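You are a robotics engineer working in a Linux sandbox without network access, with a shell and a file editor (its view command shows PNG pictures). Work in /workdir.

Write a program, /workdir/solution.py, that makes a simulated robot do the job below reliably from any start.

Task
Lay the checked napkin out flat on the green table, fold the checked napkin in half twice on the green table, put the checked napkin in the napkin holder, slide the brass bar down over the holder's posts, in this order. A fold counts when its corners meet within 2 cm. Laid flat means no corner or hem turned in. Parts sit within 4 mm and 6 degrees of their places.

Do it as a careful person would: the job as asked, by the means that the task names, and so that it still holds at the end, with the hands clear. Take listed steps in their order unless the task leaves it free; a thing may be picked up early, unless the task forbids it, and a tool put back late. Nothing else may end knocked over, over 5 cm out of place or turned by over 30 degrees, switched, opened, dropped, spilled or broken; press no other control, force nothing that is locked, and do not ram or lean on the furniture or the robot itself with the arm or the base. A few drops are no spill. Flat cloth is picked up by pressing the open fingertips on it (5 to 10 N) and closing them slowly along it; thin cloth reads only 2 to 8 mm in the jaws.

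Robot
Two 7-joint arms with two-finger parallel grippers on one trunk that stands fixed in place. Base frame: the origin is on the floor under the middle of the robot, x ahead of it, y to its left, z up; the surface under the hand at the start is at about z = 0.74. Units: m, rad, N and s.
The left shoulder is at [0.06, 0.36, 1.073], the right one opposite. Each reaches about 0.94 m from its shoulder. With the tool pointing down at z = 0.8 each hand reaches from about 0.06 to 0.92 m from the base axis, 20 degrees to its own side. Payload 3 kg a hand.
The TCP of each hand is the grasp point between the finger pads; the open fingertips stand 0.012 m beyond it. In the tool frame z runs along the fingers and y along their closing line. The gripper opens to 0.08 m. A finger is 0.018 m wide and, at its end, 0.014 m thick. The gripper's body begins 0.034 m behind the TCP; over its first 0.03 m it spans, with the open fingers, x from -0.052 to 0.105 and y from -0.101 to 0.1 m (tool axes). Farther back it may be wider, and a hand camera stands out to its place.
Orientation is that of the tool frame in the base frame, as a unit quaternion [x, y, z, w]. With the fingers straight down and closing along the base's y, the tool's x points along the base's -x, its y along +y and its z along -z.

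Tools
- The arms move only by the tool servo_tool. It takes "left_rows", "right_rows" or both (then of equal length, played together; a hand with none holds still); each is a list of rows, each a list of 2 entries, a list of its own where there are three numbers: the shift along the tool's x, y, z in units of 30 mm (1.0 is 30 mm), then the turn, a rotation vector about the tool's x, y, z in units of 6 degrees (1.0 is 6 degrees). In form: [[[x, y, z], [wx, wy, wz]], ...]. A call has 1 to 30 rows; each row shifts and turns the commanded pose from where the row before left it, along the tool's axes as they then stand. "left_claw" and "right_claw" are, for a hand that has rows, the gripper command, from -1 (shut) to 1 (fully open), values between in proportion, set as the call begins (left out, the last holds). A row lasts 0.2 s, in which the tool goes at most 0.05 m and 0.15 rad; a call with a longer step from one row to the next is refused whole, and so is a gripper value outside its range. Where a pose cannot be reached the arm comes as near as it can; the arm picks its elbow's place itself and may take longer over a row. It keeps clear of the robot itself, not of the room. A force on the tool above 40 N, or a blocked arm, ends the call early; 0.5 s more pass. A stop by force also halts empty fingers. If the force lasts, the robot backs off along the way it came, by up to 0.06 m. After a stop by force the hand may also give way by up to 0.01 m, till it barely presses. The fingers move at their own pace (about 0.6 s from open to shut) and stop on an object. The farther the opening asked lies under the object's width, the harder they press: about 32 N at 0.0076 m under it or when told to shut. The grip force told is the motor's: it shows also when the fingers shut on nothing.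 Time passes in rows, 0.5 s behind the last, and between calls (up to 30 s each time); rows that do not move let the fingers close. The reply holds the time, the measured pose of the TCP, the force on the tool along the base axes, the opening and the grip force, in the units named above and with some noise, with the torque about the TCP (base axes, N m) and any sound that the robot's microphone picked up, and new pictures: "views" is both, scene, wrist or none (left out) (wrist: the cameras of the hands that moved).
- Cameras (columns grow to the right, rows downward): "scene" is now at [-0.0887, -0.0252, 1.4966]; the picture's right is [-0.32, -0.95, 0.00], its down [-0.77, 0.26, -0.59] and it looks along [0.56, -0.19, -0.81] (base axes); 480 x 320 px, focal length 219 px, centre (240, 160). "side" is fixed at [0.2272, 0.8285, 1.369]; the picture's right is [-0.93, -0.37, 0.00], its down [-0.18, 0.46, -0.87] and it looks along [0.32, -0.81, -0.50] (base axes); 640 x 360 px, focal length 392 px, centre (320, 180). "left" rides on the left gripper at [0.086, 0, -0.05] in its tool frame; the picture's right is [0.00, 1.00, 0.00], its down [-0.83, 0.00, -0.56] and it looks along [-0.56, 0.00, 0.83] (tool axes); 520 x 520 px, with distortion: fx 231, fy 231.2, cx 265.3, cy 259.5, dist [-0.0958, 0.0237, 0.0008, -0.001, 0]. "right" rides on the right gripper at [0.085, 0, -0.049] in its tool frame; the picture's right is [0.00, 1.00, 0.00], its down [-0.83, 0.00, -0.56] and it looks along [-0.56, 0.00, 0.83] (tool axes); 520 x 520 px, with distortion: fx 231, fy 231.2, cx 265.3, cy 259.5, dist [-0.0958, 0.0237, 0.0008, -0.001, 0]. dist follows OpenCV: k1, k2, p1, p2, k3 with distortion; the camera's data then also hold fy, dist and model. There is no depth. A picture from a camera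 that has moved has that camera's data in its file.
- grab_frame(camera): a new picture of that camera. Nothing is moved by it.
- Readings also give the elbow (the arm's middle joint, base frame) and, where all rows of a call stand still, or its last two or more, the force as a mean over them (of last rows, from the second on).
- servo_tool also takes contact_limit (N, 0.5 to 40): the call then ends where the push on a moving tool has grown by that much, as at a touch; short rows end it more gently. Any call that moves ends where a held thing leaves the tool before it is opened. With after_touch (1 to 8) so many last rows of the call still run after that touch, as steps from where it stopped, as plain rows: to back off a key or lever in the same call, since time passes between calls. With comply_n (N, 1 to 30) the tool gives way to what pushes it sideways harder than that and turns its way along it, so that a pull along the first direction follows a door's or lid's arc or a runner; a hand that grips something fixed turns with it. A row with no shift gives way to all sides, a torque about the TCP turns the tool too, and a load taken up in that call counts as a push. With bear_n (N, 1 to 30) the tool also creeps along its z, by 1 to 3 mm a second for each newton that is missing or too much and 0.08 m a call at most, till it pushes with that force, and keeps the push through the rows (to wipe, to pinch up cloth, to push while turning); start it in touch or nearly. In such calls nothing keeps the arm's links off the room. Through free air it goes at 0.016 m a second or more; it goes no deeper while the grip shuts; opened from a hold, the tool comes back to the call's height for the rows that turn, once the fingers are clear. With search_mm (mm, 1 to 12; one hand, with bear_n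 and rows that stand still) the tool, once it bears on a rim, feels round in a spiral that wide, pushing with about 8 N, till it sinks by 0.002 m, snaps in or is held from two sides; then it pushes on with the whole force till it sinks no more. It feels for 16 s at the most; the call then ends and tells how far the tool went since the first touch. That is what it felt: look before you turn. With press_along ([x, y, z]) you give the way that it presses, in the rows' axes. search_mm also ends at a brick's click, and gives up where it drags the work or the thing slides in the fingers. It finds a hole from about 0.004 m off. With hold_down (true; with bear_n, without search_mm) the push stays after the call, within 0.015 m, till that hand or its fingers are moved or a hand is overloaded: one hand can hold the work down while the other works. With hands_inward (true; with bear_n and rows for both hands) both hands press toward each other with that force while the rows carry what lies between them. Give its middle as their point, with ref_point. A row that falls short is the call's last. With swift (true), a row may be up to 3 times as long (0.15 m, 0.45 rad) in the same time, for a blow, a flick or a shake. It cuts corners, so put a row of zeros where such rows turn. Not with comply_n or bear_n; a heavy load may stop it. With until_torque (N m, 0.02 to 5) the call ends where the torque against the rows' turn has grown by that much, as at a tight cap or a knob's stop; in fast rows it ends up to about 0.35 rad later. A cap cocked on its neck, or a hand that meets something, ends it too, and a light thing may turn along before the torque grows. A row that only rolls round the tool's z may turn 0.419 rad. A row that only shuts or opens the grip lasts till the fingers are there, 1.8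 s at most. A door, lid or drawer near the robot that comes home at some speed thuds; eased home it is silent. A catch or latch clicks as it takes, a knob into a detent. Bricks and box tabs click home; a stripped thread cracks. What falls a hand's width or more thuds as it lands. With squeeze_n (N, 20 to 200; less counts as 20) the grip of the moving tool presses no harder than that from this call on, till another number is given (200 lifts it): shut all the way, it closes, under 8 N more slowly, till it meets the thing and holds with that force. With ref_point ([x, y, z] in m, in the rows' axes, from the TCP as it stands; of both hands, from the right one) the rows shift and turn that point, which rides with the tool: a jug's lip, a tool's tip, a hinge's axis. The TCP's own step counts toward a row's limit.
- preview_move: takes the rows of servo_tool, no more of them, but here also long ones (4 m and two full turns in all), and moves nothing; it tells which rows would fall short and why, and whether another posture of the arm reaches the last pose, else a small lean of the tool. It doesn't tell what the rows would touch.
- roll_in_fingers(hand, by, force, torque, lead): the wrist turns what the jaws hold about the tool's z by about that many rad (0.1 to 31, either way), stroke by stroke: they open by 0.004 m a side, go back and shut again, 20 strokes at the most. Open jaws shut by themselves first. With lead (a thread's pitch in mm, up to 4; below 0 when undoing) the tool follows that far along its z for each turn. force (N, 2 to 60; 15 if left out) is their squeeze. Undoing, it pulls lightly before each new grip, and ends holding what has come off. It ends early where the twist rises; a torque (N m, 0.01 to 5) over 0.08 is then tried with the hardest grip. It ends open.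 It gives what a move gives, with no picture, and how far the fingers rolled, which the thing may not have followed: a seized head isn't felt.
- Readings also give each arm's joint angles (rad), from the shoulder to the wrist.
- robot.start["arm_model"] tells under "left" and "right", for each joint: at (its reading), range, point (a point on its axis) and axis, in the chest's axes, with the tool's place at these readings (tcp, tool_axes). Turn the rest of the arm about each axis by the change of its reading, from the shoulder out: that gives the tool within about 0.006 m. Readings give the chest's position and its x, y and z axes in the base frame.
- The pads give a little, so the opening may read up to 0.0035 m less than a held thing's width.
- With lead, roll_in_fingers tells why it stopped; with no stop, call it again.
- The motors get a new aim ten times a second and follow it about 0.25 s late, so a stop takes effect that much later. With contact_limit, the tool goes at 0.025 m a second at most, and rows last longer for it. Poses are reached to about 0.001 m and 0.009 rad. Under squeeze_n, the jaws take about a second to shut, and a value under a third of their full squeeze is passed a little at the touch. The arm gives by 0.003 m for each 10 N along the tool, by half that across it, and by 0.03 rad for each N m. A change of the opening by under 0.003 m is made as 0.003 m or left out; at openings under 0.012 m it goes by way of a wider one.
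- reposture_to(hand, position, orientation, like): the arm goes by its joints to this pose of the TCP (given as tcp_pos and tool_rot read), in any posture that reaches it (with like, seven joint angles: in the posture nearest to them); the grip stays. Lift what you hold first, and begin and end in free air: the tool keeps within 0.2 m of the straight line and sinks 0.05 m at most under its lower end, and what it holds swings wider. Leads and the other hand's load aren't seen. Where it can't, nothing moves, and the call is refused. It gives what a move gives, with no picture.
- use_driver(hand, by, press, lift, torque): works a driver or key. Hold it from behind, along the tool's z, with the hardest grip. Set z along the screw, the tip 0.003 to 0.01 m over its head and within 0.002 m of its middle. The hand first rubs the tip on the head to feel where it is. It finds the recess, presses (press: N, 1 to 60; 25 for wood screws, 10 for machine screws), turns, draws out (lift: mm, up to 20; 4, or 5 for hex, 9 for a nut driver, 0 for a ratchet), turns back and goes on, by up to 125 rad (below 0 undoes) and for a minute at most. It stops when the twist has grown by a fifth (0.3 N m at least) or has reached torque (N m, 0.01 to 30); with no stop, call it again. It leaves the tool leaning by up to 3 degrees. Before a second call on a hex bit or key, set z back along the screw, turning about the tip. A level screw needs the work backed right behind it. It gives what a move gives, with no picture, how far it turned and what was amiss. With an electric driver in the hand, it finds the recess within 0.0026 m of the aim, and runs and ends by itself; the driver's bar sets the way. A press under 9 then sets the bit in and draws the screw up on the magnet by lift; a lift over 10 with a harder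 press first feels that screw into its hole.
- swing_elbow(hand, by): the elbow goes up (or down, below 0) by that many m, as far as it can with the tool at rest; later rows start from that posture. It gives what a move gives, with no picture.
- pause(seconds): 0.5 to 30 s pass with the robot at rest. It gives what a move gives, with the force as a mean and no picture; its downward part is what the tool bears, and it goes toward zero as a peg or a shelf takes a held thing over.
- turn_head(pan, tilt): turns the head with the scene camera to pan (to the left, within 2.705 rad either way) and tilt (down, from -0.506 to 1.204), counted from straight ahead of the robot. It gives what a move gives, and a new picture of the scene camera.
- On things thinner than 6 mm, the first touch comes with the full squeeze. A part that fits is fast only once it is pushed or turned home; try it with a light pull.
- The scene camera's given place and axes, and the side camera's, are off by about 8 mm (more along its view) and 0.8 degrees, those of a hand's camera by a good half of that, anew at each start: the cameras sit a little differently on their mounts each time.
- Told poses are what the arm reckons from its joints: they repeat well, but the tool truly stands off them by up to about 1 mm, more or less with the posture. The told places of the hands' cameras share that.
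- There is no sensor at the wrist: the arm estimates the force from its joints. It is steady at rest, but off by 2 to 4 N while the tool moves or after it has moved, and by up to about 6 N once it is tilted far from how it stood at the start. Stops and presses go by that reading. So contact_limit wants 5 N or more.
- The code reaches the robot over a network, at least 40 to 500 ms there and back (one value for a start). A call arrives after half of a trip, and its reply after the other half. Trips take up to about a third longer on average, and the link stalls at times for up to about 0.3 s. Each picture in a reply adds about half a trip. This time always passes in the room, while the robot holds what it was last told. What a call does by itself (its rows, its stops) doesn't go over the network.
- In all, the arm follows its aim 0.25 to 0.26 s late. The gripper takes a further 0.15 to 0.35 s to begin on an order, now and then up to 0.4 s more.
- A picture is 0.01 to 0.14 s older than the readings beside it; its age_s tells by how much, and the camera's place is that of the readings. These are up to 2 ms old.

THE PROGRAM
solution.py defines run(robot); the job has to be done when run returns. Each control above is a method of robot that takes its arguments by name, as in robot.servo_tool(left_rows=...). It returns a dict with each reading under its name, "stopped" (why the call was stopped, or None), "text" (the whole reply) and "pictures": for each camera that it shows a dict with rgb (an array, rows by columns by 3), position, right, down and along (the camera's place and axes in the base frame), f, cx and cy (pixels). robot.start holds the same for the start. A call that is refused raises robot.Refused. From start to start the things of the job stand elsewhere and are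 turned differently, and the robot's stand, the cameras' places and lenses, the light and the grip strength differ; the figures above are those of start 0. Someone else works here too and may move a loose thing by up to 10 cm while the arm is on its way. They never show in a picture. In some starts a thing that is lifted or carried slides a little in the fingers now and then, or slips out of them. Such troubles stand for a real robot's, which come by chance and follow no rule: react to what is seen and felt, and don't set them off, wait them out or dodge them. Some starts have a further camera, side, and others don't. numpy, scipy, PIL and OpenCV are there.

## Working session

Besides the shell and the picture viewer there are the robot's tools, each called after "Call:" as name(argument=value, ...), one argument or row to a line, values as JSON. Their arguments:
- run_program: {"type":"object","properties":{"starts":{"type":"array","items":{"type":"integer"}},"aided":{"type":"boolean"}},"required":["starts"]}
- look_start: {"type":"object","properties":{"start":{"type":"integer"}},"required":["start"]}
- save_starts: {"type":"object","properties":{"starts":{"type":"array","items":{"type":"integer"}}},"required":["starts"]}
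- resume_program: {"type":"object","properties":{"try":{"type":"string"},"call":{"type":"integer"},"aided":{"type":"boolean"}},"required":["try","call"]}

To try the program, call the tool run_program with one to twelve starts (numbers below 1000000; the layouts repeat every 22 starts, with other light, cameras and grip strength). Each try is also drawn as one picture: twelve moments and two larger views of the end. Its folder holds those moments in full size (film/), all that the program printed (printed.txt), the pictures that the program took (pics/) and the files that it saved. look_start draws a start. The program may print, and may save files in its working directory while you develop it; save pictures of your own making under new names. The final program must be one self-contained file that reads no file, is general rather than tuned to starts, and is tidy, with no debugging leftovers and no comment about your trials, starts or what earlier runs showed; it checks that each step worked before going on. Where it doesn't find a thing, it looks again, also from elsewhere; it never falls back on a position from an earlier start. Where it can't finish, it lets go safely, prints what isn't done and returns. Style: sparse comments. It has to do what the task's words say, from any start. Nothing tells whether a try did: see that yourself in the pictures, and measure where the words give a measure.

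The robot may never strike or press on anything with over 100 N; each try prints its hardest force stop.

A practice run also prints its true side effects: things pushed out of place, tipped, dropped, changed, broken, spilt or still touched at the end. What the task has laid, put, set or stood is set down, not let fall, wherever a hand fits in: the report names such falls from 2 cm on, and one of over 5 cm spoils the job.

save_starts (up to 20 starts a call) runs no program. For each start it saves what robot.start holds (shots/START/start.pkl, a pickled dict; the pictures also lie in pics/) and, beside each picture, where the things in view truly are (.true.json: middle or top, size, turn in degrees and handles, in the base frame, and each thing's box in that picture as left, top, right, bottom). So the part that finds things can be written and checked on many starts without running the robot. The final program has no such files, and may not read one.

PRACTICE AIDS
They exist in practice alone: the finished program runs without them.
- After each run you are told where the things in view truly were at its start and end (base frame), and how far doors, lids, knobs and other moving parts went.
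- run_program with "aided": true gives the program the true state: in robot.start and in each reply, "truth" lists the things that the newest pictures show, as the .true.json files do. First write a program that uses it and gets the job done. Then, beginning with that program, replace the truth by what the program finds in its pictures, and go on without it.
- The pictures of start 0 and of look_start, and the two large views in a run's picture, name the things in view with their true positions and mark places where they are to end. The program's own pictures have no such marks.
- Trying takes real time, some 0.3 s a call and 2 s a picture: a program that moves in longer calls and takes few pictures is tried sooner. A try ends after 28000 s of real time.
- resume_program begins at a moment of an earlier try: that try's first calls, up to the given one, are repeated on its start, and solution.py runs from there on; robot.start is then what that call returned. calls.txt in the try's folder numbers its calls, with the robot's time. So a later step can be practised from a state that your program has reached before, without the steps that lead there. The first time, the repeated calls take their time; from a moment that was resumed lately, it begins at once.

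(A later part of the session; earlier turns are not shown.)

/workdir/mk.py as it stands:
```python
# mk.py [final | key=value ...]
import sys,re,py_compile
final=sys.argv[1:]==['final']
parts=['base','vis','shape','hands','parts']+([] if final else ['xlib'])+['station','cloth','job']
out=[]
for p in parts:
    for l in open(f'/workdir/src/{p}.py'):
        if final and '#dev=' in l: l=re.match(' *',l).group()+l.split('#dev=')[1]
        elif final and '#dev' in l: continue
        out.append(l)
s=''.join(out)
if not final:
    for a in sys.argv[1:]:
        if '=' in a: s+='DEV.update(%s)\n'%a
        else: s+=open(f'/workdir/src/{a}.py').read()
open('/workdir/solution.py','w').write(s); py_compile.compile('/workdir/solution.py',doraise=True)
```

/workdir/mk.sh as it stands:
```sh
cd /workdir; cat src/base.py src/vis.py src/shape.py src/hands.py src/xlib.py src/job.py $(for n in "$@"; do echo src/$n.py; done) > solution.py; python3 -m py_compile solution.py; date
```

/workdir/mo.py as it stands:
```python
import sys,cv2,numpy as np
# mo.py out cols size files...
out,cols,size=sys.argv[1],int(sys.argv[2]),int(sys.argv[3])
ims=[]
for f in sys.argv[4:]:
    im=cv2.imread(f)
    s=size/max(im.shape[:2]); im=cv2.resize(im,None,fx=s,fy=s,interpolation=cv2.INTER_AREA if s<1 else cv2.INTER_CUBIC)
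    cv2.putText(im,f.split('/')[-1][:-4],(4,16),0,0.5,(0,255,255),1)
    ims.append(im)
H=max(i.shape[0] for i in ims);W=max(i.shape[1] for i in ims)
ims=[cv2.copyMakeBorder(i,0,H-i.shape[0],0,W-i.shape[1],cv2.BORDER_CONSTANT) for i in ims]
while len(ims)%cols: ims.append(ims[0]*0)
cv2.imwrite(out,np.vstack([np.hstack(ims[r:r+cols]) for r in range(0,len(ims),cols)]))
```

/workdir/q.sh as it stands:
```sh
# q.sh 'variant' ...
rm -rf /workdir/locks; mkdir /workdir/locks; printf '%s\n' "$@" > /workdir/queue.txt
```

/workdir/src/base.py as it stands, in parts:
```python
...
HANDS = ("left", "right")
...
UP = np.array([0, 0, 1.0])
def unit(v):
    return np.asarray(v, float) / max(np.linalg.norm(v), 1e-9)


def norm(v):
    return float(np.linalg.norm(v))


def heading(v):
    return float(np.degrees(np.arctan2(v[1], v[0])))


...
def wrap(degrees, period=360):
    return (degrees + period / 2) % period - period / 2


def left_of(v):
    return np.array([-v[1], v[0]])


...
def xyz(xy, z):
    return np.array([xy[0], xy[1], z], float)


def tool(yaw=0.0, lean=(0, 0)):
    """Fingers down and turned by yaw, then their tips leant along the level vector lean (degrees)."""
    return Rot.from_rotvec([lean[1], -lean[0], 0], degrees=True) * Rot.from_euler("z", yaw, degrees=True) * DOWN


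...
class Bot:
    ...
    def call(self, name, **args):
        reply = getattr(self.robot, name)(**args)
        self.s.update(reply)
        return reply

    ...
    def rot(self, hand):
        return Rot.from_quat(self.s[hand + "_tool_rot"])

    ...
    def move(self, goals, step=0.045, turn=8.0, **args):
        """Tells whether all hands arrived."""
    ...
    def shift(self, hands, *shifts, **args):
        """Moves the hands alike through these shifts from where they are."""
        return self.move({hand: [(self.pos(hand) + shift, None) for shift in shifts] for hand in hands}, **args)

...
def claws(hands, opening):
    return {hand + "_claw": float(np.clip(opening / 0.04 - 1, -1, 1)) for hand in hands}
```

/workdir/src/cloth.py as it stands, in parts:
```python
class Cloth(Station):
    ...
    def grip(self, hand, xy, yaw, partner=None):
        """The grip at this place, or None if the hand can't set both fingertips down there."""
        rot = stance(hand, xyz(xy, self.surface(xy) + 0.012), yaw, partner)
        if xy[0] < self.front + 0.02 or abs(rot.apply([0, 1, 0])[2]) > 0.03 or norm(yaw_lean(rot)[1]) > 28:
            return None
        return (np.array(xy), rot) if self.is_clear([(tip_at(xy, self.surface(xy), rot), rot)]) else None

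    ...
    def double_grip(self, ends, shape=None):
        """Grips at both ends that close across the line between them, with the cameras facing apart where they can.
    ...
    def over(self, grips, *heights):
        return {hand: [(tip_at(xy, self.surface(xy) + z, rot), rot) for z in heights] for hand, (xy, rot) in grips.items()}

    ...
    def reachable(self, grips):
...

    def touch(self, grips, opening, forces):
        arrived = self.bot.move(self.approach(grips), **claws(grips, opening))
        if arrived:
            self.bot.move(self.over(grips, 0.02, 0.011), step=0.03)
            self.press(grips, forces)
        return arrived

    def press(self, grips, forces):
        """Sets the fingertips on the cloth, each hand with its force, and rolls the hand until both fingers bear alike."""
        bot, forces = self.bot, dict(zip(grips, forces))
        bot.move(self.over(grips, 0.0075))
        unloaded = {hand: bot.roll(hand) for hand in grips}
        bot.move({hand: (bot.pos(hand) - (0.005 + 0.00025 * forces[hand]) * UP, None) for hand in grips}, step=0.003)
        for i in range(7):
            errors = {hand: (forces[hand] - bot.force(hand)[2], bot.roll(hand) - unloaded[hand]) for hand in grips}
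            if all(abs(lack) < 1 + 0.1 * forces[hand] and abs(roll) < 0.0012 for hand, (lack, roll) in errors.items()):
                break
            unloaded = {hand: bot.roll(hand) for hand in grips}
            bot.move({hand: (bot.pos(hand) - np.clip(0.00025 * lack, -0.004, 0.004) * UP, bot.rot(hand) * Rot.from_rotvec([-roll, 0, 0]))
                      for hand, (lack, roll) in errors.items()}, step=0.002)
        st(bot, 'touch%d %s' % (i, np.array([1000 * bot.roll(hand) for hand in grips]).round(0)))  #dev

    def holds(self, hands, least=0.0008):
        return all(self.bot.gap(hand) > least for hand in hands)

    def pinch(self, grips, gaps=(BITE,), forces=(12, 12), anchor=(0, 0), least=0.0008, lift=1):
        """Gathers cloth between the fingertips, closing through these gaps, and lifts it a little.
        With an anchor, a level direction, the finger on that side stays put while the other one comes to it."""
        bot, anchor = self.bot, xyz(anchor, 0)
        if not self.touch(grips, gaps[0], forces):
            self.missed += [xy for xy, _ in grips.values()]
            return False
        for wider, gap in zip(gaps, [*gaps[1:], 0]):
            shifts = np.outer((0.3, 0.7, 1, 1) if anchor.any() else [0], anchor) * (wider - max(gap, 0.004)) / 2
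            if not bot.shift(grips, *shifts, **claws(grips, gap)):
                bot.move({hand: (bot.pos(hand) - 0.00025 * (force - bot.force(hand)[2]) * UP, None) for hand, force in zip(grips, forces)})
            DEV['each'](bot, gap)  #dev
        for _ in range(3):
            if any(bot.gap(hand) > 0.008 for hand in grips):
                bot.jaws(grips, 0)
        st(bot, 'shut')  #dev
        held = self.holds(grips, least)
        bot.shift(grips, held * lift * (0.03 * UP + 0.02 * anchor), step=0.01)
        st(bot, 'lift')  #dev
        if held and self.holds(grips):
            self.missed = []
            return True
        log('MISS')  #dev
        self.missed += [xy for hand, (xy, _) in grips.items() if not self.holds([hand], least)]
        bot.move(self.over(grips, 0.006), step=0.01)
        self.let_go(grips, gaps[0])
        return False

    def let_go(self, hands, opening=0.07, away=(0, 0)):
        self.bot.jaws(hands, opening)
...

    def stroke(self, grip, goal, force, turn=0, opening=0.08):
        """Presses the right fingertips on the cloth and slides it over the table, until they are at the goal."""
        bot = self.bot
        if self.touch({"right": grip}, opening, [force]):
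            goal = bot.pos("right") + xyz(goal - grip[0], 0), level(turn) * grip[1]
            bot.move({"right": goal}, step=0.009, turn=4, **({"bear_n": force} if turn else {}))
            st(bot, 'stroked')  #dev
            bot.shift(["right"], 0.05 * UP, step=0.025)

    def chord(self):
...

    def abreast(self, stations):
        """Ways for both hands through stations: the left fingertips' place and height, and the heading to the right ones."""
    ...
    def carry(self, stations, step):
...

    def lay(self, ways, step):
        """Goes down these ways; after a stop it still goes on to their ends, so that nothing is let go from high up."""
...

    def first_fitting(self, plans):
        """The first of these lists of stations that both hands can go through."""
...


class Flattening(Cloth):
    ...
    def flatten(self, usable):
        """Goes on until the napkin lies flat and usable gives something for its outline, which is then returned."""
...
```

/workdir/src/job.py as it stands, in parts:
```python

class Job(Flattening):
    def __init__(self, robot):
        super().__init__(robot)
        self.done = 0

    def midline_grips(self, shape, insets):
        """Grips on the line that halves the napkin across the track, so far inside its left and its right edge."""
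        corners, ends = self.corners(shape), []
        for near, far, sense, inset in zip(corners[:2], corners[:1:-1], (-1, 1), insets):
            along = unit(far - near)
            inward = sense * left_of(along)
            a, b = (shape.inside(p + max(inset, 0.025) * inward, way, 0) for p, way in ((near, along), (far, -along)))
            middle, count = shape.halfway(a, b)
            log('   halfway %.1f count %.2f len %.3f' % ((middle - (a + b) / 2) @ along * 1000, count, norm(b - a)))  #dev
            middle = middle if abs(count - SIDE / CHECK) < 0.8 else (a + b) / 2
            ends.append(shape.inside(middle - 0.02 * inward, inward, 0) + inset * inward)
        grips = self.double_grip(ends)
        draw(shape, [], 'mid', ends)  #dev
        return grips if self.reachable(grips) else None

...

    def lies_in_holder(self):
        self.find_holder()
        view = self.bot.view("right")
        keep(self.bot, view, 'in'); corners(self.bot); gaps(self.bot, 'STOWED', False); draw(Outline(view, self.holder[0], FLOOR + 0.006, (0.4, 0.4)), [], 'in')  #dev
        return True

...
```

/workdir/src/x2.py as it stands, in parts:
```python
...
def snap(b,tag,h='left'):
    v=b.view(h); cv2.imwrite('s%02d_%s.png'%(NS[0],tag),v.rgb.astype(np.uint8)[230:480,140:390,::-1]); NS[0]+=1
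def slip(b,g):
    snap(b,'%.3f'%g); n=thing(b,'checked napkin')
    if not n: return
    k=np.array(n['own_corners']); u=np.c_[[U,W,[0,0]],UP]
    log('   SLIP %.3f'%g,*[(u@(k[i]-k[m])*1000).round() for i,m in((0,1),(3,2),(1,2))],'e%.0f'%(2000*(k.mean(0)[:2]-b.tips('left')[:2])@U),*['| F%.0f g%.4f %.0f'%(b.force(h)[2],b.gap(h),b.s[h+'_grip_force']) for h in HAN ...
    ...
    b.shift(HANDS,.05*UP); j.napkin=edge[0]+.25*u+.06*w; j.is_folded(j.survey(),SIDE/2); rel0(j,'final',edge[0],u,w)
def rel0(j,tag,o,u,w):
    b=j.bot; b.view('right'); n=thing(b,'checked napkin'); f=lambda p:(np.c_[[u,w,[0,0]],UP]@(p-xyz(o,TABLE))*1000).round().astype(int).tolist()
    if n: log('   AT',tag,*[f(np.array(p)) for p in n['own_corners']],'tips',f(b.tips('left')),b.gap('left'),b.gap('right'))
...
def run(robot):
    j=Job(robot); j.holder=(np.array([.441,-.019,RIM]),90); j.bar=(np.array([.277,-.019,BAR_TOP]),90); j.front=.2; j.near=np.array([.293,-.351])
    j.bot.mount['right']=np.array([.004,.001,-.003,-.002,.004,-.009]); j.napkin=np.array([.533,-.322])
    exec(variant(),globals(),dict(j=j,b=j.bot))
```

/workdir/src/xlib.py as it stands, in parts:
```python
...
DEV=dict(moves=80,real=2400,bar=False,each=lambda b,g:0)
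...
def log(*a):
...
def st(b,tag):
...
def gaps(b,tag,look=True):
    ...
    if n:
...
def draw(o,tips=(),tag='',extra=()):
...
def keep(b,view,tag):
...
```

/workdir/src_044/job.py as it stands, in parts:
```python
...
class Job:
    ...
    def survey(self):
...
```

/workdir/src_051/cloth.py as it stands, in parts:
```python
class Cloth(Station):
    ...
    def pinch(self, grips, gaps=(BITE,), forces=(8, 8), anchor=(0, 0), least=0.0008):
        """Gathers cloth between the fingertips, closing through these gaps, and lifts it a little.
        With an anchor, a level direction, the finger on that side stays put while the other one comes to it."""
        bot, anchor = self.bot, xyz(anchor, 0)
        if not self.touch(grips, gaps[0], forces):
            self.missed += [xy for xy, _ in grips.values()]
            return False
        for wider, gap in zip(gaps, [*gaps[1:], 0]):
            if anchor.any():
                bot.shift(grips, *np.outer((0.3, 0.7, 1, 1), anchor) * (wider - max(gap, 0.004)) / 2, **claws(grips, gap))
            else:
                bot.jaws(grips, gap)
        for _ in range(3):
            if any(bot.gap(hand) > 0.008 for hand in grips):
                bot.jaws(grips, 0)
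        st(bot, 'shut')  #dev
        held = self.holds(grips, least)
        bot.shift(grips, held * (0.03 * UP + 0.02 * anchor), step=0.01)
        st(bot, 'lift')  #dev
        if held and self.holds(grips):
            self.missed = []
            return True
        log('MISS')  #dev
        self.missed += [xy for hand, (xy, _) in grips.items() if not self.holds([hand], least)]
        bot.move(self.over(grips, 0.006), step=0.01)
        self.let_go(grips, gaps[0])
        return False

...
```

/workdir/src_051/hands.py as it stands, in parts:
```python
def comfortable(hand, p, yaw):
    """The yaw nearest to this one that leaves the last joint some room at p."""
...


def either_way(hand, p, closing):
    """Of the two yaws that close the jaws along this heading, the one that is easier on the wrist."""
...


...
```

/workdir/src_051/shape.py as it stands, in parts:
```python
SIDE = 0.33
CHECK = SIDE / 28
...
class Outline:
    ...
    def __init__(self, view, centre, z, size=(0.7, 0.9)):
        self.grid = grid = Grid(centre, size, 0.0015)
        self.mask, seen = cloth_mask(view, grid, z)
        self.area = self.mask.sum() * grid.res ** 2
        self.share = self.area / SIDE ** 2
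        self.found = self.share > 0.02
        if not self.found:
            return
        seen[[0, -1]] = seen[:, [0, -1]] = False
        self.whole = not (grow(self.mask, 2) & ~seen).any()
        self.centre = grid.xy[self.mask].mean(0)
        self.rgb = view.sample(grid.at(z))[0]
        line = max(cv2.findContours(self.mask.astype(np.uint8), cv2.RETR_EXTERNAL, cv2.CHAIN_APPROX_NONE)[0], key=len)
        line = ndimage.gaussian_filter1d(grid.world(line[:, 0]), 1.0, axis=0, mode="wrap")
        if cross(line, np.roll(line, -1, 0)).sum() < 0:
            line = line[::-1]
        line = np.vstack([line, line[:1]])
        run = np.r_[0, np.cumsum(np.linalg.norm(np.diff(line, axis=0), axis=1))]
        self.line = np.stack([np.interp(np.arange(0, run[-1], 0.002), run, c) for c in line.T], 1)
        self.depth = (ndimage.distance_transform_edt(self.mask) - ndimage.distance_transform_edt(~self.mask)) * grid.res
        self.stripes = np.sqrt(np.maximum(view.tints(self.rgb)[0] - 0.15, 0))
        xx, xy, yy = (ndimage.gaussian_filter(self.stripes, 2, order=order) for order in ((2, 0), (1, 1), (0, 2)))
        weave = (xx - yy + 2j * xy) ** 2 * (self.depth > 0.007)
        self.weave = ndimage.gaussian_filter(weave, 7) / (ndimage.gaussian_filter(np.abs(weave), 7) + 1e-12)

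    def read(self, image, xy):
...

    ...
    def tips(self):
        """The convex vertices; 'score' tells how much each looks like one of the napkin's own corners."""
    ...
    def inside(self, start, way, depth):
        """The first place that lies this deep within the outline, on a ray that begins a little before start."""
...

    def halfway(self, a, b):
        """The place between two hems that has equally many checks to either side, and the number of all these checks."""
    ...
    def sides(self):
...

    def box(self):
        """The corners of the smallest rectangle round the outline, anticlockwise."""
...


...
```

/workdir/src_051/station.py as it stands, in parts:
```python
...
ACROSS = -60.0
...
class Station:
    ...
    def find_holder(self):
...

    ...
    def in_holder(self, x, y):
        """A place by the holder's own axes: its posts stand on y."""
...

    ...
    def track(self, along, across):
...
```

View /workdir/v/a.png

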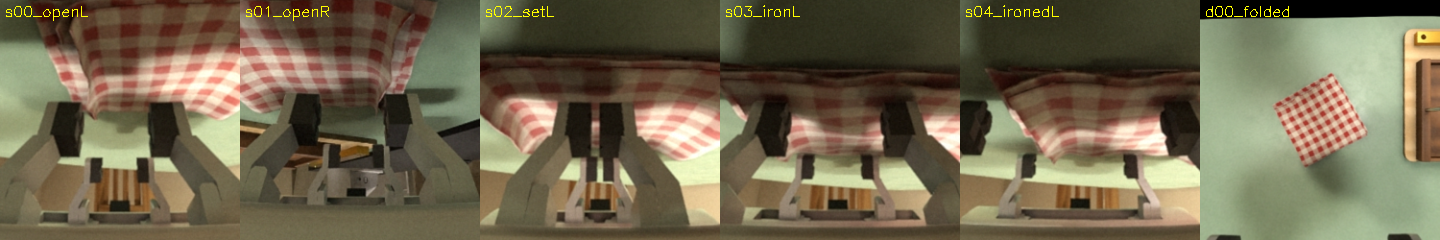

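```bash
cd /workdir; cp -r src src_067; python3 - <<'E'
s=open('src/job.py').read()
a,b=s.index("    def midline_grips"),s.index("    def lies_in_holder")
new='''    def midline_grips(self, shape):
        """Grips near both ends of the line that halves the napkin across the track."""
        corners, ends = self.corners(shape), []
        for near, far, sense in zip(corners[:2], corners[:1:-1], (-1, 1)):
            along = unit(far - near)
            inward = sense * left_of(along)
            a, b = (shape.inside(p + 0.035 * inward, way, 0) for p, way in ((near, along), (far, -along)))
            middle, count = shape.halfway(a, b)
            log('   halfway %.1f count %.2f len %.3f' % ((middle - (a + b) / 2) @ along * 1000, count, norm(b - a)))  #dev
            middle = middle if abs(count - SIDE / CHECK) < 0.8 else (a + b) / 2
            ends.append(shape.inside(middle - 0.02 * inward, inward, 0) + 0.035 * inward)
        grips = self.double_grip(ends)
        draw(shape, [], 'mid', ends)  #dev
        return grips if self.reachable(grips) else None

    def fold_along_middle(self, grips):
        """Pinches the napkin up along its middle, so that its halves hang together, and lays them down."""
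        if not self.pinch(grips, gaps=(0.045,), force=14):
            return False
        way = ((0, 0.19), (0.03, 0.155), (0.09, 0.11), (0.17, 0.06), (0.22, 0.035), (0.25, 0.022), (0.27, 0.013))
        up = grips["left"][0], 0.19, heading(self.chord())
        stations = self.first_fitting([[up] + [(self.track(top - s, 0.04), z, ACROSS) for s, z in way] for top in (0.42, 0.4, 0.38, 0.35)])
        self.carry(stations[:2], 0.03)
        self.bot.call("pause", seconds=1)
        self.lay(self.abreast(stations[2:]), 0.02)
        self.napkin = stations[-1][0] + self.chord() / 2 + 0.07 * U
        self.let_go(HANDS, 0.04)
        self.released, self.trailing = [], U
        return True

    def is_folded(self, shape, length):
        """Tells whether the outline is half a napkin wide and this long, with no layer standing out."""
        short, long = map(norm, shape.sides())
        log('folded?', '%.4f %.4f fill %.3f' % (short, long, shape.area / short / long)); gaps(self.bot, 'FOLDED', False); draw(shape, [], 'folded'); keep(self.bot, shape.view, 'folded')  #dev
        return 0.145 < short < SIDE / 2 + 0.016 and length - 0.025 < long < length + 0.018 and shape.area > 0.85 * short * long

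    def shove(self, shape, goal, axis, turn):
        """Slides the folded napkin to the goal by its middle, with the fingertips on this axis, and turns it."""
        xy = shape.box().mean(0)
        self.stroke((xy, tool(either_way("right", xy, axis + turn / 2) - turn / 2)), goal, 10, 1.06 * turn)
        self.napkin = goal

    def far_edge(self, shape):
        """A place near either end of the folded napkin's far edge, and the direction into the napkin from there."""
        left, right = self.corners(shape)[:1:-1]
        along = unit(right - left)
        inward = -left_of(along)
        return [shape.inside(p, inward, 0) for p in (left + 0.02 * along, right - 0.016 * along)], inward

    def edge_grips(self, edge, inward, reach):
        """Grips that have one finger on the table beside the edge and the other one so far in on the cloth."""
        grips = self.double_grip([p + (reach - MARGIN) / 2 * inward for p in edge])
        return grips if self.reachable(grips) else None

    def gather_edge(self, grips, inward, reach):
        """Pushes the edge against the inner fingers, so that all layers rise in one loop."""
        return self.pinch(grips, np.arange(reach + MARGIN, 0.012, -0.012), 10, inward, 0.0022)

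    def fold_over(self, shape, grips, edge, inward):
        """Lays the strip's far end on its near end."""
        if not self.gather_edge(grips, inward, TAB):
            return False
        chords = [shape.inside(p + SIDE * inward, -inward, 0) - p for p in edge]
        along, length, across = unit(sum(chords)), norm(sum(chords)) / 2, heading(self.chord())
        end, top = length - TAB + 0.004, length / 2 - TAB - 0.015
        way = ((TAB + 0.045, 0.05), (length / 2 - 0.02, top), (length / 2 + 0.02, top), (end - 0.035, 0.05), (end, 0.012))
        self.lay(self.abreast([(edge[0] + s * along, z, across) for s, z in way]), 0.02)
        self.napkin = np.mean(edge, 0) + 0.75 * length * along
        self.let_go(HANDS, 0.03)
        self.smooth({hand: self.bot.tips(hand)[:2] - 0.03 * along for hand in HANDS}, along)
        return True

    def smooth(self, places, outward):
        """Sets the shut fingertips down here; one holds the cloth while the other one strokes outward over the hem."""
        bot, tilt = self.bot, Rot.from_rotvec(xyz(-2 * left_of(outward), 0), degrees=True)
        grips = {hand: (xy, tilt * tool(*level_stance(bot.rot(hand)))) for hand, xy in places.items()}
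        bot.move(self.over(grips, 0.04), **claws(grips, 0.004))
        bot.move(self.over(grips, 0.02, 0.012), step=0.012)
        bot.move(self.over(grips, 0.002), step=0.003)
        st(bot, 'smooth')  #dev
        for opening in (0.023, 0.042, 0.061, 0.08):
            bot.shift(grips, *np.outer((0.3, 0.7, 1, 1), xyz(outward, 0)) * 0.0095, **claws(grips, opening))
        bot.shift(grips, 0.05 * UP)

    def fold_twice(self):
        """Tells whether both folds were made."""
        self.done = 0
        grips = self.flatten(self.midline_grips)
        self.done = 1
        if not self.fold_along_middle(grips):
            return False
        places = [0.22, 0.2, 0.18, 0.18]
        for _ in range(7):
            shape = self.survey()
            if not self.is_folded(shape, SIDE):
                return False
            axis = heading(shape.sides()[1])
            turn = wrap(heading(U) - axis - 45, 180) + 45
            edge, inward = self.far_edge(shape)
            grips = abs(turn) < 15 and self.edge_grips(edge, inward, TAB)
            if grips:
                if self.fold_over(shape, grips, edge, inward):
                    return True
            elif places:
                self.shove(shape, self.track(places.pop(0), 0.095), axis, turn)
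                self.trailing = -W
        return False

    def stow(self):
        """Takes the folded napkin by its last fold and lays it into the holder; tells whether it lies there."""
        self.find_holder()
        for _ in range(4):
            shape = self.survey()
            if not self.is_folded(shape, SIDE / 2):
                return False
            self.done = 2
            edge, inward = self.far_edge(shape)
            grips = self.edge_grips(edge, inward, LOOP)
            if not grips:
                self.shove(shape, self.track(0.16, 0.1), heading(inward), wrap(heading(-U) - heading(inward)))
            elif self.gather_edge(grips, inward, LOOP) and self.bring(grips["left"][0], inward):
                return self.lies_in_holder()
        return False

    def bring(self, left, inward):
        """Carries what both hands hold into the holder, or back on the table if a hand loses it."""
        side, across = norm(self.chord()) / 2 - 0.003, self.holder[1] - 180
        lift = [(left + 0.06 * inward, z, heading(self.chord())) for z in (0.15, 0.25)]
        way = ((-0.1, 0.25), (-0.1, 0.181), (-0.085, 0.161), (-0.04, 0.126), (0.02, 0.075), (0.036, 0.05), (0.042, 0.032))
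        stations = [(self.in_holder(x, side), z, across) for x, z in way]
        held = self.carry(lift + stations[:1], 0.025) and self.holds(HANDS)
        gaps(self.bot, 'over')  #dev
        if not held:
            stations = [(self.track(s, 0.03), z, ACROSS) for s, z in ((0.12, 0.25), (0.12, 0.16), (0.22, 0.04), (0.28, 0.013))]
        self.lay(self.abreast(stations), 0.02)
        self.napkin = self.bot.tips("left")[:2] + self.chord() / 2
        self.let_go(HANDS, 0.03)
        self.bot.shift(HANDS, 0.04 * UP)
        return held

'''
s=s[:a]+new+s[b:]
s=s.replace('''

class Job(Flattening):''','''

# How much of an edge goes between the fingers: of the strip, and of the folded napkin; the outer finger stands MARGIN off it.
TAB, LOOP, MARGIN = 0.045, 0.053, 0.004


class Job(Flattening):''',1)
s=s.replace("tilt * tool(*level_stance(bot.rot(hand)))","tilt * rot").replace("for hand, xy in places.items()}","for hand, (xy, rot) in grips.items()}").replace("def smooth(self, places, outward)","def smooth(self, grips, outward)")
s=s.replace("self.smooth({hand: self.bot.tips(hand)[:2] - 0.03 * along for hand in HANDS}, along)","self.smooth({hand: (self.bot.tips(hand)[:2] - 0.03 * along, self.bot.rot(hand)) for hand in HANDS}, along)")
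open('src/job.py','w').write(s)
s=open('src/cloth.py').read()
s=s.replace("def touch(self, grips, opening, forces):","def touch(self, grips, opening, force):").replace("self.press(grips, forces)","self.press(grips, force)")
s=s.replace('''    def press(self, grips, forces):
        """Sets the fingertips on the cloth, each hand with its force, and rolls the hand until both fingers bear alike."""
        bot, forces = self.bot, dict(zip(grips, forces))''','''    def press(self, grips, force):
        """Sets the fingertips on the cloth with this force, and rolls each hand until both its fingers bear alike."""
        bot = self.bot''').replace("forces[hand]","force")
s=s.replace("forces=(12, 12), anchor=(0, 0), least=0.0008, lift=1)","force=12, anchor=(0, 0), least=0.0008)").replace("gaps[0], forces)","gaps[0], force)").replace("for hand, force in zip(grips, forces)}","for hand in grips}").replace("held * lift * (","held * (").replace("opening, [force])","opening, force)")
open('src/cloth.py','w').write(s)
s=open('src/shape.py').read()
s=s.replace("        self.grid = grid =","        self.view = view  #dev\n        self.grid = grid =")
open('src/shape.py','w').write(s)
s=open('src/x2.py').read()
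a,b=s.index("def slip(b,g)"),s.index("def rel0")
s=s[:a]+'''def second(j):
    sh=j.survey(); edge,inward=j.far_edge(sh); return j.fold_over(sh,j.edge_grips(edge,inward,TAB),edge,inward)
'''+s[b:]
open('src/x2.py','w').write(s)
E
python3 mk.py x2 guard; sh q.sh 'second(j); j.stow(); j.seat_bar(); gaps(b,"END")'; cat src/parts.py
```

```text
BOARD, FLOOR, RIM, POST_TOP = TABLE + np.array([0.01, 0.016, 0.034, 0.078])
BAR_TOP, SEATED = BOARD + 0.014, RIM + 0.014
INSIDE, POST = 0.103, 0.114
LYING = np.array([0.02, 0.02, 0.005, 0.003, 0.003, 0.1])
HELD = np.array([0.005, 0.003, 0.001, 0.003, 0.05, 0.002])


def level(degrees):
    return Rot.from_euler("z", degrees, degrees=True)


def walnut(red, blue, light):
    return np.clip((red - 0.28) / 0.1, 0, 1) * np.clip((1 - light) / 0.3, 0, 1)


def brass(red, blue, light):
    return np.maximum(np.clip((-0.25 - blue) / 0.2, 0, 1) * (light > 0.35) * (red < 0.55), np.clip((light - 1.2) / 0.2, 0, 1))


def rectangle(length, width, span=0.4, sunk=0.0):
    """Points on the ends and the sides of a face that has its length along x, each with its outward normal."""
    ends = [((s * length / 2, y, 0), (s, 0, 0)) for s in (-1, 1) for y in np.linspace(-0.45, 0.45, int(width / 0.005)) * width]
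    return ends + [((x, s * width / 2, -sunk), (0, s, 0)) for s in (-1, 1) for x in np.linspace(-span, span, 40) * length]


def hole(x):
    return [(xyz((x, 0) + 0.0056 * towards(a), 0), xyz(-towards(a), 0)) for a in range(0, 360, 20)]


class Part:
    """A rigid thing, known by the edges of its top face, its colour, and the colour steps that show its edges."""

    def __init__(self, edges, likeness, steps):
        self.points, self.normals = np.array(edges).transpose(1, 0, 2)
        self.likeness, self.steps = likeness, np.array(steps).T

    def probe(self, view, pos, rot, offsets):
        places = pos + (self.points + np.reshape(offsets, (-1, 1, 1)) * self.normals) @ rot.as_matrix().T
        return (places,) + view.sample(places)

    def sight(self, view, pos, rot, reach):
        """Rays in the camera's axes to the edges found near the part's own, and their weights."""
        offsets = np.linspace(-reach, reach, 2 * int(reach / 0.0002) + 1)
        places, rgb, seen = self.probe(view, pos, rot, offsets)
        change = np.linalg.norm(ndimage.gaussian_filter1d(rgb / view.table @ self.steps, 3, axis=0, order=1).clip(0), axis=2)
        change *= seen.all(0) * (1 - 0.4 * (offsets[:, None] / reach) ** 2)
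        return (places[change.argmax(0), np.arange(len(self.points))] - view.p) @ view.R, np.minimum(change.max(0) / 0.008, 1)

    def misses(self, view, sighting, pos, rot):
        rays, camera = rot.inv().apply(sighting[0] @ view.R.T), rot.inv().apply(view.p - pos)
        return sighting[1] * ((camera + rays * (self.points - camera)[:, 2:] / rays[:, 2:] - self.points) * self.normals).sum(1)

    def fit(self, view, pos, rot, slack, reaches=(0.008, 0.004, 0.002)):
        """Refines a pose, which may be off by slack in its own shifts and turns; also tells how well each edge point agrees."""
        def pose(x):
            return pos + rot.apply((x * slack)[:3]), rot * Rot.from_rotvec((x * slack)[3:])
        x = np.zeros(6)
        for reach in reaches:
            sighting = self.sight(view, *pose(x), reach)
            x = optimize.least_squares(lambda x: np.r_[np.arcsinh(self.misses(view, sighting, *pose(x)) * 4 / reach), x], x).x
        return pose(x) + (sighting[1] * (abs(self.misses(view, sighting, *pose(x))) < 0.001),)

    def find(self, view, low, high):
        """The middle of the top face and the heading of its length, if the part lies in view between these heights."""
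        grid, half = Grid(view.p, 0.9, 0.004), self.points.max(0)
        x, y = (np.indices((81, 81)) - 40) * grid.res
        guesses, found = [], [(0, None, None)]
        for z in np.arange(low, high, 0.008):
            rgb, seen = view.sample(grid.at(z))
            likeness = seen * self.likeness(*view.tints(rgb))
            for angle in range(0, 180, 3):
                c, s = towards(angle)
                out = np.maximum(abs(c * x + s * y) - half[0], abs(c * y - s * x) - half[1])
                within, around = (out < 0) & (out > -0.01), (out > 0) & (out < 0.01)
                score = cv2.filter2D(likeness, -1, within / within.sum() - around / around.sum(), borderType=cv2.BORDER_CONSTANT)
                guesses.append((score.max(), xyz(grid.xy.reshape(-1, 2)[score.argmax()], z), angle))
        for _, pos, angle in sorted(guesses, key=lambda guess: -guess[0])[:8]:
            pos, rot, agrees = self.fit(view, pos, level(angle), LYING)
            within, around = self.likeness(*view.tints(self.probe(view, pos, rot, (-0.003, 0.003))[1])).mean(1)
            if low < pos[2] < high:
                found.append((agrees.mean() * (within - around), pos, wrap(heading(rot.apply([1, 0, 0])) - 90, 180) + 90))
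        score, pos, angle = max(found, key=lambda entry: entry[0])
        log('   part %.2f %.2f' % (max(g[0] for g in guesses), score), pos, angle)  #dev
        return (pos, angle) if score > 0.35 else None


ANY_STEP = np.r_[np.eye(3), -np.eye(3)] / 3
HOLDER = Part(rectangle(0.249, 0.226, sunk=0.007), walnut, [(-0.58, 1, 0)])
BAR = Part(rectangle(0.258, 0.026) + hole(-POST) + hole(POST), brass, ANY_STEP)
BAR_END = Part([edge for edge in rectangle(0.257, 0.025, span=0.48) + hole(-POST) if edge[0][0] < -0.1], brass, ANY_STEP)


def find_holder_in(view):
    leeway = 0.009 if view.adjusted else 0.025
    return HOLDER.find(view, RIM - leeway, RIM + leeway)


def find_bar_in(view):
    return BAR.find(view, TABLE + 0.008, POST_TOP + 0.02)


def find_held_bar(view, pos, rot):
    """The pose of the bar's top face, by the end and the hole next to the camera, if it lies near this pose."""
    def contrast(pose):
        rgb = BAR_END.probe(view, *pose, (-0.0008, 0.0008))[1]
        return np.minimum(np.linalg.norm(np.diff(np.log(rgb + 10), axis=0), axis=2), 0.6).mean()
    guesses = [(pos + rot.apply([x, y, 0]), rot * Rot.from_euler("y", pitch, degrees=True))
               for x in np.arange(-0.025, 0.0251, 0.001) for y in (-0.001, 0, 0.001) for pitch in range(-12, 13, 2)]
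    pose = BAR_END.fit(view, *max(guesses, key=contrast), HELD, (0.003, 0.002, 0.001))[:2]
    log('   contrast %.2f' % contrast(pose))  #dev
    return pose if contrast(pose) > 0.45 else None


def find_mount(views, pos, angle):
    """How the camera sits off its told place, from views of the holder out of different poses of the hand."""
    found = [(view, find_holder_in(view.adjust(np.zeros(6)))) for view in views]
    sightings = [(view, HOLDER.sight(view, pose[0], level(pose[1]), 0.002)) for view, pose in found if pose and abs(pose[1] - angle) < 5]
    if len(sightings) < 3:
        return None

    def misses(x):
        pose = xyz(pos[:2] + x[6:8], RIM), level(angle + np.degrees(x[8]))
        terms = [0.5 * np.arcsinh(HOLDER.misses(view.adjust(x[:6]), sighting, *pose) / 0.001) for view, sighting in sightings]
        return np.concatenate(terms + [x[:6] / [0.004, 0.004, 0.008, 0.008, 0.008, 0.008]])
    return optimize.least_squares(misses, np.zeros(9), x_scale=0.005).x[:6]
```

Call:
resume_program(
  try="056_start2",
  call=268,
  aided=true,
)

```text
start 2: the program ran to its end; ended at 736 s after 85 calls; force stops 0; side effects: none; picture: runs/068_start2/film.png
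truly, at the start (base frame, m): checked napkin middle [0.547, -0.731, 0.76], its own corners [[0.65, -0.701, 0.741], [0.567, -0.777, 0.741], [0.573, -0.781, 0.778], [0.492, -0.62, 0.741]], 26% lying open; green table top [0.596, -0.3, 0.74], turned -90.0 degrees; napkin holder top [0.442, -0.02, 0.756], turned -90.0 degrees; brass bar middle [0.277, -0.02, 0.757], turned -90.0 degrees; napkin holder middle [0.442, -0.02, 0.784], turned -90.0 degrees; slim maple board middle [0.405, -0.02, 0.745], turned -90.0 degrees
truly, at the end (base frame, m): checked napkin middle [0.439, -0.023, 0.762], its own corners [[0.361, 0.052, 0.757], [0.35, 0.037, 0.759], [0.371, 0.057, 0.767], [0.359, 0.047, 0.769]], 24% lying open; green table top [0.596, -0.3, 0.74], turned -90.0 degrees; napkin holder top [0.442, -0.02, 0.756], turned -90.0 degrees; brass bar middle [0.442, -0.019, 0.781], turned -90.0 degrees; napkin holder middle [0.442, -0.02, 0.784], turned -90.0 degrees; slim maple board middle [0.405, -0.02, 0.745], turned -90.0 degrees
```

```bash
cd /workdir; cat runs/068_start2/log.txt | cut -c1-200; python3 mo.py v/a.png 4 360 runs/068_start2/d*.png $(ls runs/068_start2/pics/*right.png | tail -1)
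```

```text
=== VARIANT second(j); j.stow(); j.seat_bar(); gaps(b,"END")
     K call 2 real 4 [[0.352, -0.337, 0.741], [0.359, -0.332, 0.741], [0.642, -0.176, 0.741], [0.635, -0.176, 0.752]] 0.5 top 0.755
touch4 [-13.   6.] t596 | l [ 0.634 -0.2    0.756] Fz9.1 g0.049 0.8 | r [ 0.698 -0.307  0.755] Fz10.7 g0.049 1.2
shut t604 | l [ 0.616 -0.21   0.757] Fz7.8 g0.0042 8.2 | r [ 0.68  -0.318  0.756] Fz9.6 g0.0053 6.0
lift t605 | l [ 0.598 -0.221  0.783] Fz1.6 g0.0038 6.9 | r [ 0.661 -0.329  0.782] Fz0.7 g0.0024 42.9
laid t609 | l [ 0.394 -0.338  0.766] Fz1.9 g0.0038 6.9 | r [ 0.458 -0.446  0.766] Fz2.8 g0.0024 42.6
smooth t617 | l [ 0.42  -0.322  0.758] Fz6.9 g0.0038 0.1 | r [ 0.486 -0.431  0.757] Fz3.4 g0.0038 0.0
REPOSTURE right [ 0.511 -0.02   0.989] [ 0.51  -0.019  0.988]
   part 0.76 0.78 [ 0.442 -0.019  0.774] 90.03027884690722
FOUND napkin holder (array([ 0.442, -0.019,  0.774]), 90.03027884690722) [-0.3  1.5 -9.9  0. ]
     K call 31 real 119 [[0.35, -0.336, 0.741], [0.357, -0.33, 0.741], [0.357, -0.337, 0.75], [0.355, -0.337, 0.75]] 0.26 top 0.756
folded? 0.1732 0.1747 fill 0.976
   GAPS FOLDED max 9 10[9, -2, 0] 20[6, 4, 9] 21[-4, 6, 9] 30[4, 3, 9] 31[-5, 5, 9] 32[-2, -1, 0] top 0.756 at [0.46, -0.364]
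touch6 [-40.  25.] t654 | l [ 0.487 -0.276  0.757] Fz10.4 g0.057 0.1 | r [ 0.552 -0.396  0.755] Fz9.7 g0.057 0.1
shut t665 | l [ 0.466 -0.288  0.757] Fz10.2 g0.0105 42.9 | r [ 0.53  -0.407  0.756] Fz11.4 g0.0024 44.0
lift t666 | l [ 0.447 -0.298  0.782] Fz0.7 g0.0046 42.9 | r [ 0.51  -0.417  0.781] Fz0.4 g0.0024 42.8
   GAPS over max 24 10[-15, 14, -16] 20[-13, -10, 26] 21[2, -24, 42] 30[-16, 1, 5] 31[-1, -13, 21] 32[-3, 11, -21] top 1.012 at [0.337, -0.023]
laid t678 | l [0.483 0.045 0.787] Fz3.8 g0.0046 43.0 | r [ 0.484 -0.089  0.786] Fz1.1 g0.0024 42.8
   part 0.74 0.76 [ 0.441 -0.018  0.774] 90.0327035251345
FOUND napkin holder (array([ 0.441, -0.018,  0.774]), 90.0327035251345) [ -0.6   1.6 -10.1   0. ]
     K call 59 real 276 [[0.361, 0.052, 0.757], [0.35, 0.037, 0.759], [0.371, 0.057, 0.767], [0.359, 0.047, 0.769]] 0.24 top 0.794
   GAPS STOWED max 29 10[-17, 7, 2] 20[11, 1, 10] 21[28, -7, 8] 30[-4, 3, 12] 31[13, -4, 10] 32[-15, 3, 2] top 0.794 at [0.439, -0.023]
   part 0.77 0.74 [ 0.441 -0.018  0.774] 90.06666251518881
FOUND napkin holder (array([ 0.441, -0.018,  0.774]), 90.06666251518881) [ -0.6   1.5 -10.1   0.1]
   part 0.95 0.93 [ 0.277 -0.019  0.765] 90.09307574096093
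FOUND brass bar (array([ 0.277, -0.019,  0.765]), 90.09307574096093) [-0.3  1.2  7.5  0.1]
   contrast 0.59
   INHAND [ 0.154  0.406 -0.347] [-0.002 -0.967 -0.   ] [-0.7  1.2  8.   0.1] 0.0255
bar taken t705 | r [ 0.277 -0.043  0.767] Fz2.3 g0.0255 42.8
   contrast 0.59
   INHAND [-0.168  0.039 -0.426] [-0.002 -0.197  0.   ] [-0.7  1.9  8.4 -0. ] 0.0255
   holder 0.57 [-1.1  1.9 -9.   0.1]
   hover 0 0 (array([ 1.,  0., 49.]), 0.0)
   !! 72 servo_tool 714.4 stopped in row 12 (right hand): the force on the tool changed by as much as was asked; the commanded pose now lies on the row's line, as far along as the tool got
bar down t714 | r [ 0.442 -0.042  0.791] Fz-0.9 g0.0255 42.6
   part 0.73 0.68 [ 0.442 -0.018  0.774] 90.0736543717545
FOUND napkin holder (array([ 0.442, -0.018,  0.774]), 90.0736543717545) [-0.3  1.6 -9.8  0.1]
   part 0.66 0.33 [ 0.442 -0.018  0.786] 90.44982376194483
   part 0.67 0.33 [ 0.444 -0.022  0.783] 90.40408965418712
   part 0.91 0.79 [ 0.442 -0.017  0.788] 90.29337864291259
FOUND brass bar (array([ 0.442, -0.017,  0.788]), 90.29337864291259) [-0.5  1.9  6.8  0.3]
   GAPS END max 29 10[-17, 7, 2] 20[11, 1, 10] 21[28, -7, 8] 30[-4, 3, 12] 31[13, -4, 10] 32[-15, 3, 2] top 0.794 at [0.439, -0.023]
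```

View /workdir/v/a.png

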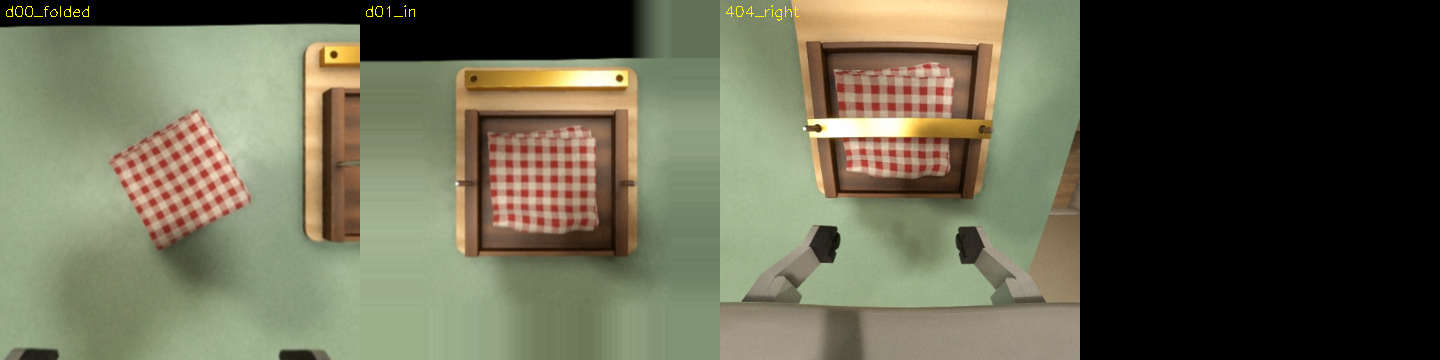

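```bash
cd /workdir; sed -n '292,302p' runs/068_start2/calls.txt | cut -c1-120; grep -E "GAPS|shut|lift|touch" runs/041_start2/log.txt | cut -c1-190; cat >> src/x2.py <<'E'
def edge_at(j,sh,side):
    c=j.corners(sh); l,r=c[:2] if side=='near' else c[:1:-1]; w=unit(r-l); u=left_of(w)*(1 if side=='near' else -1)
    return [sh.inside(p,u,0) for p in (l+.02*w,r-.016*w)],u
def take(j,side='far',reach=.053,F=10,back=True,out=.004,every=2):
    b=j.bot; sh=j.survey(); edge,u=edge_at(j,sh,side); w=unit(edge[1]-edge[0]); a=heading(w)
    xy=[p+(reach-out)/2*u for p in edge]; g={h:j.grip(h,p,comfortable(h,p,y),q) for h,p,q,y in zip(HANDS,xy,xy[::-1],(a,a+180))}
    n=[0]
    def each(b,gap):
        n[0]+=1
        if n[0]%every==0 or gap==0: snap(b,'L%.3f'%gap); snap(b,'R%.3f'%gap,'right'); gaps(b,'%.3f'%gap,False)
    DEV['each']=each
    if not j.pinch(g,np.arange(reach+out,.012,-.012),F,u,.0022): return
    snap(b,'Llift'); snap(b,'Rlift','right'); p=edge[0]+reach*u
    j.carry([(p+.06*u,.15,a),(p+.1*u,.2,a)],.025); gaps(b,'hang')
    j.lay(j.abreast([(p+s*u,z,a) for s,z in ((.1,.165),(.085,.145),(.04,.11),(-.02,.059),(-.036,.034),(-.042,.016))]),.02); gaps(b,'laid')
    j.let_go(HANDS,.03); j.napkin=np.mean(edge,0)+.04*u; j.is_folded(j.survey(),SIDE/2)
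E
sed -i 's/j.napkin=np.array(\[.533,-.322\])/j.napkin=np.array([.46,-.364])/' src/x2.py; python3 mk.py x2 guard; sh q.sh 'take(j)' 'take(j,reach=.036)' 'take(j,"near",.045)'
```

```text
292 620.7 s servo_tool
293 622.2 s servo_tool
294 623.8 s servo_tool
295 625.1 s servo_tool
296 630.5 s servo_tool
297 632.9 s reposture_to
298 633.1 s grab_frame
299 637.0 s servo_tool
300 637.2 s grab_frame
301 638.0 s preview_move
302 642.5 s servo_tool
   GAPS  {(1, 0): [7.0, 5.0, 0.0], (2, 0): [28.0, 12.0, 0.0], (2, 1): [21.0, 6.0, 0.0], (3, 0): [12.0, 6.0, 14.0], (3, 1): [4.0, 0.0, 14.0], (3, 2): [-16.0, -6.0, 14.0]} top 0.763
   ALL4 shut [-7. -6.  0.] [19.  5.  0.] [-0. -1. 14.] max 28 top 0.775 | F10 g0.0035 43 | F11 g0.0038 43
```

Call:
resume_program(
  try="068_start2",
  call=298,
  aided=true,
)

```text
start 2: the program ran to its end; ended at 637 s after 2 calls; force stops 0; side effects: none; picture: runs/069_start2/film.png
truly, at the start (base frame, m): checked napkin middle [0.547, -0.731, 0.76], its own corners [[0.65, -0.701, 0.741], [0.567, -0.777, 0.741], [0.573, -0.781, 0.778], [0.492, -0.62, 0.741]], 26% lying open; green table top [0.596, -0.3, 0.74], turned -90.0 degrees; napkin holder top [0.442, -0.02, 0.756], turned -90.0 degrees; brass bar middle [0.277, -0.02, 0.757], turned -90.0 degrees; napkin holder middle [0.442, -0.02, 0.784], turned -90.0 degrees; slim maple board middle [0.405, -0.02, 0.745], turned -90.0 degrees
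truly, at the end (base frame, m): checked napkin middle [0.46, -0.364, 0.743], its own corners [[0.35, -0.336, 0.741], [0.357, -0.33, 0.741], [0.357, -0.337, 0.75], [0.355, -0.337, 0.75]], 26% lying open; green table top [0.596, -0.3, 0.74], turned -90.0 degrees; napkin holder top [0.442, -0.02, 0.756], turned -90.0 degrees; brass bar middle [0.277, -0.02, 0.757], turned -90.0 degrees; napkin holder middle [0.442, -0.02, 0.784], turned -90.0 degrees
CRASH
```

Call:
resume_program(
  try="068_start2",
  call=298,
  aided=true,
)

```text
start 2: the program ran to its end; ended at 637 s after 2 calls; force stops 0; side effects: none; picture: runs/070_start2/film.png
truly, at the start (base frame, m): checked napkin middle [0.547, -0.731, 0.76], its own corners [[0.65, -0.701, 0.741], [0.567, -0.777, 0.741], [0.573, -0.781, 0.778], [0.492, -0.62, 0.741]], 26% lying open; green table top [0.596, -0.3, 0.74], turned -90.0 degrees; napkin holder top [0.442, -0.02, 0.756], turned -90.0 degrees; brass bar middle [0.277, -0.02, 0.757], turned -90.0 degrees; napkin holder middle [0.442, -0.02, 0.784], turned -90.0 degrees; slim maple board middle [0.405, -0.02, 0.745], turned -90.0 degrees
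truly, at the end (base frame, m): checked napkin middle [0.46, -0.364, 0.743], its own corners [[0.35, -0.336, 0.741], [0.357, -0.33, 0.741], [0.357, -0.337, 0.75], [0.355, -0.337, 0.75]], 26% lying open; green table top [0.596, -0.3, 0.74], turned -90.0 degrees; napkin holder top [0.442, -0.02, 0.756], turned -90.0 degrees; brass bar middle [0.277, -0.02, 0.757], turned -90.0 degrees; napkin holder middle [0.442, -0.02, 0.784], turned -90.0 degrees
CRASH
```

Call:
resume_program(
  try="068_start2",
  call=298,
  aided=true,
)

```text
start 2: the program ran to its end; ended at 681 s after 32 calls; force stops 0; side effects: none; picture: runs/071_start2/film.png
truly, at the start (base frame, m): checked napkin middle [0.547, -0.731, 0.76], its own corners [[0.65, -0.701, 0.741], [0.567, -0.777, 0.741], [0.573, -0.781, 0.778], [0.492, -0.62, 0.741]], 26% lying open; green table top [0.596, -0.3, 0.74], turned -90.0 degrees; napkin holder top [0.442, -0.02, 0.756], turned -90.0 degrees; brass bar middle [0.277, -0.02, 0.757], turned -90.0 degrees; napkin holder middle [0.442, -0.02, 0.784], turned -90.0 degrees; slim maple board middle [0.405, -0.02, 0.745], turned -90.0 degrees
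truly, at the end (base frame, m): checked napkin middle [0.435, -0.383, 0.746], its own corners [[0.331, -0.351, 0.741], [0.399, -0.405, 0.741], [0.331, -0.351, 0.758], [0.33, -0.357, 0.75]], 25% lying open; green table top [0.596, -0.3, 0.74], turned -90.0 degrees; napkin holder top [0.442, -0.02, 0.756], turned -90.0 degrees; brass bar middle [0.277, -0.02, 0.757], turned -90.0 degrees; napkin holder middle [0.442, -0.02, 0.784], turned -90.0 degrees
```

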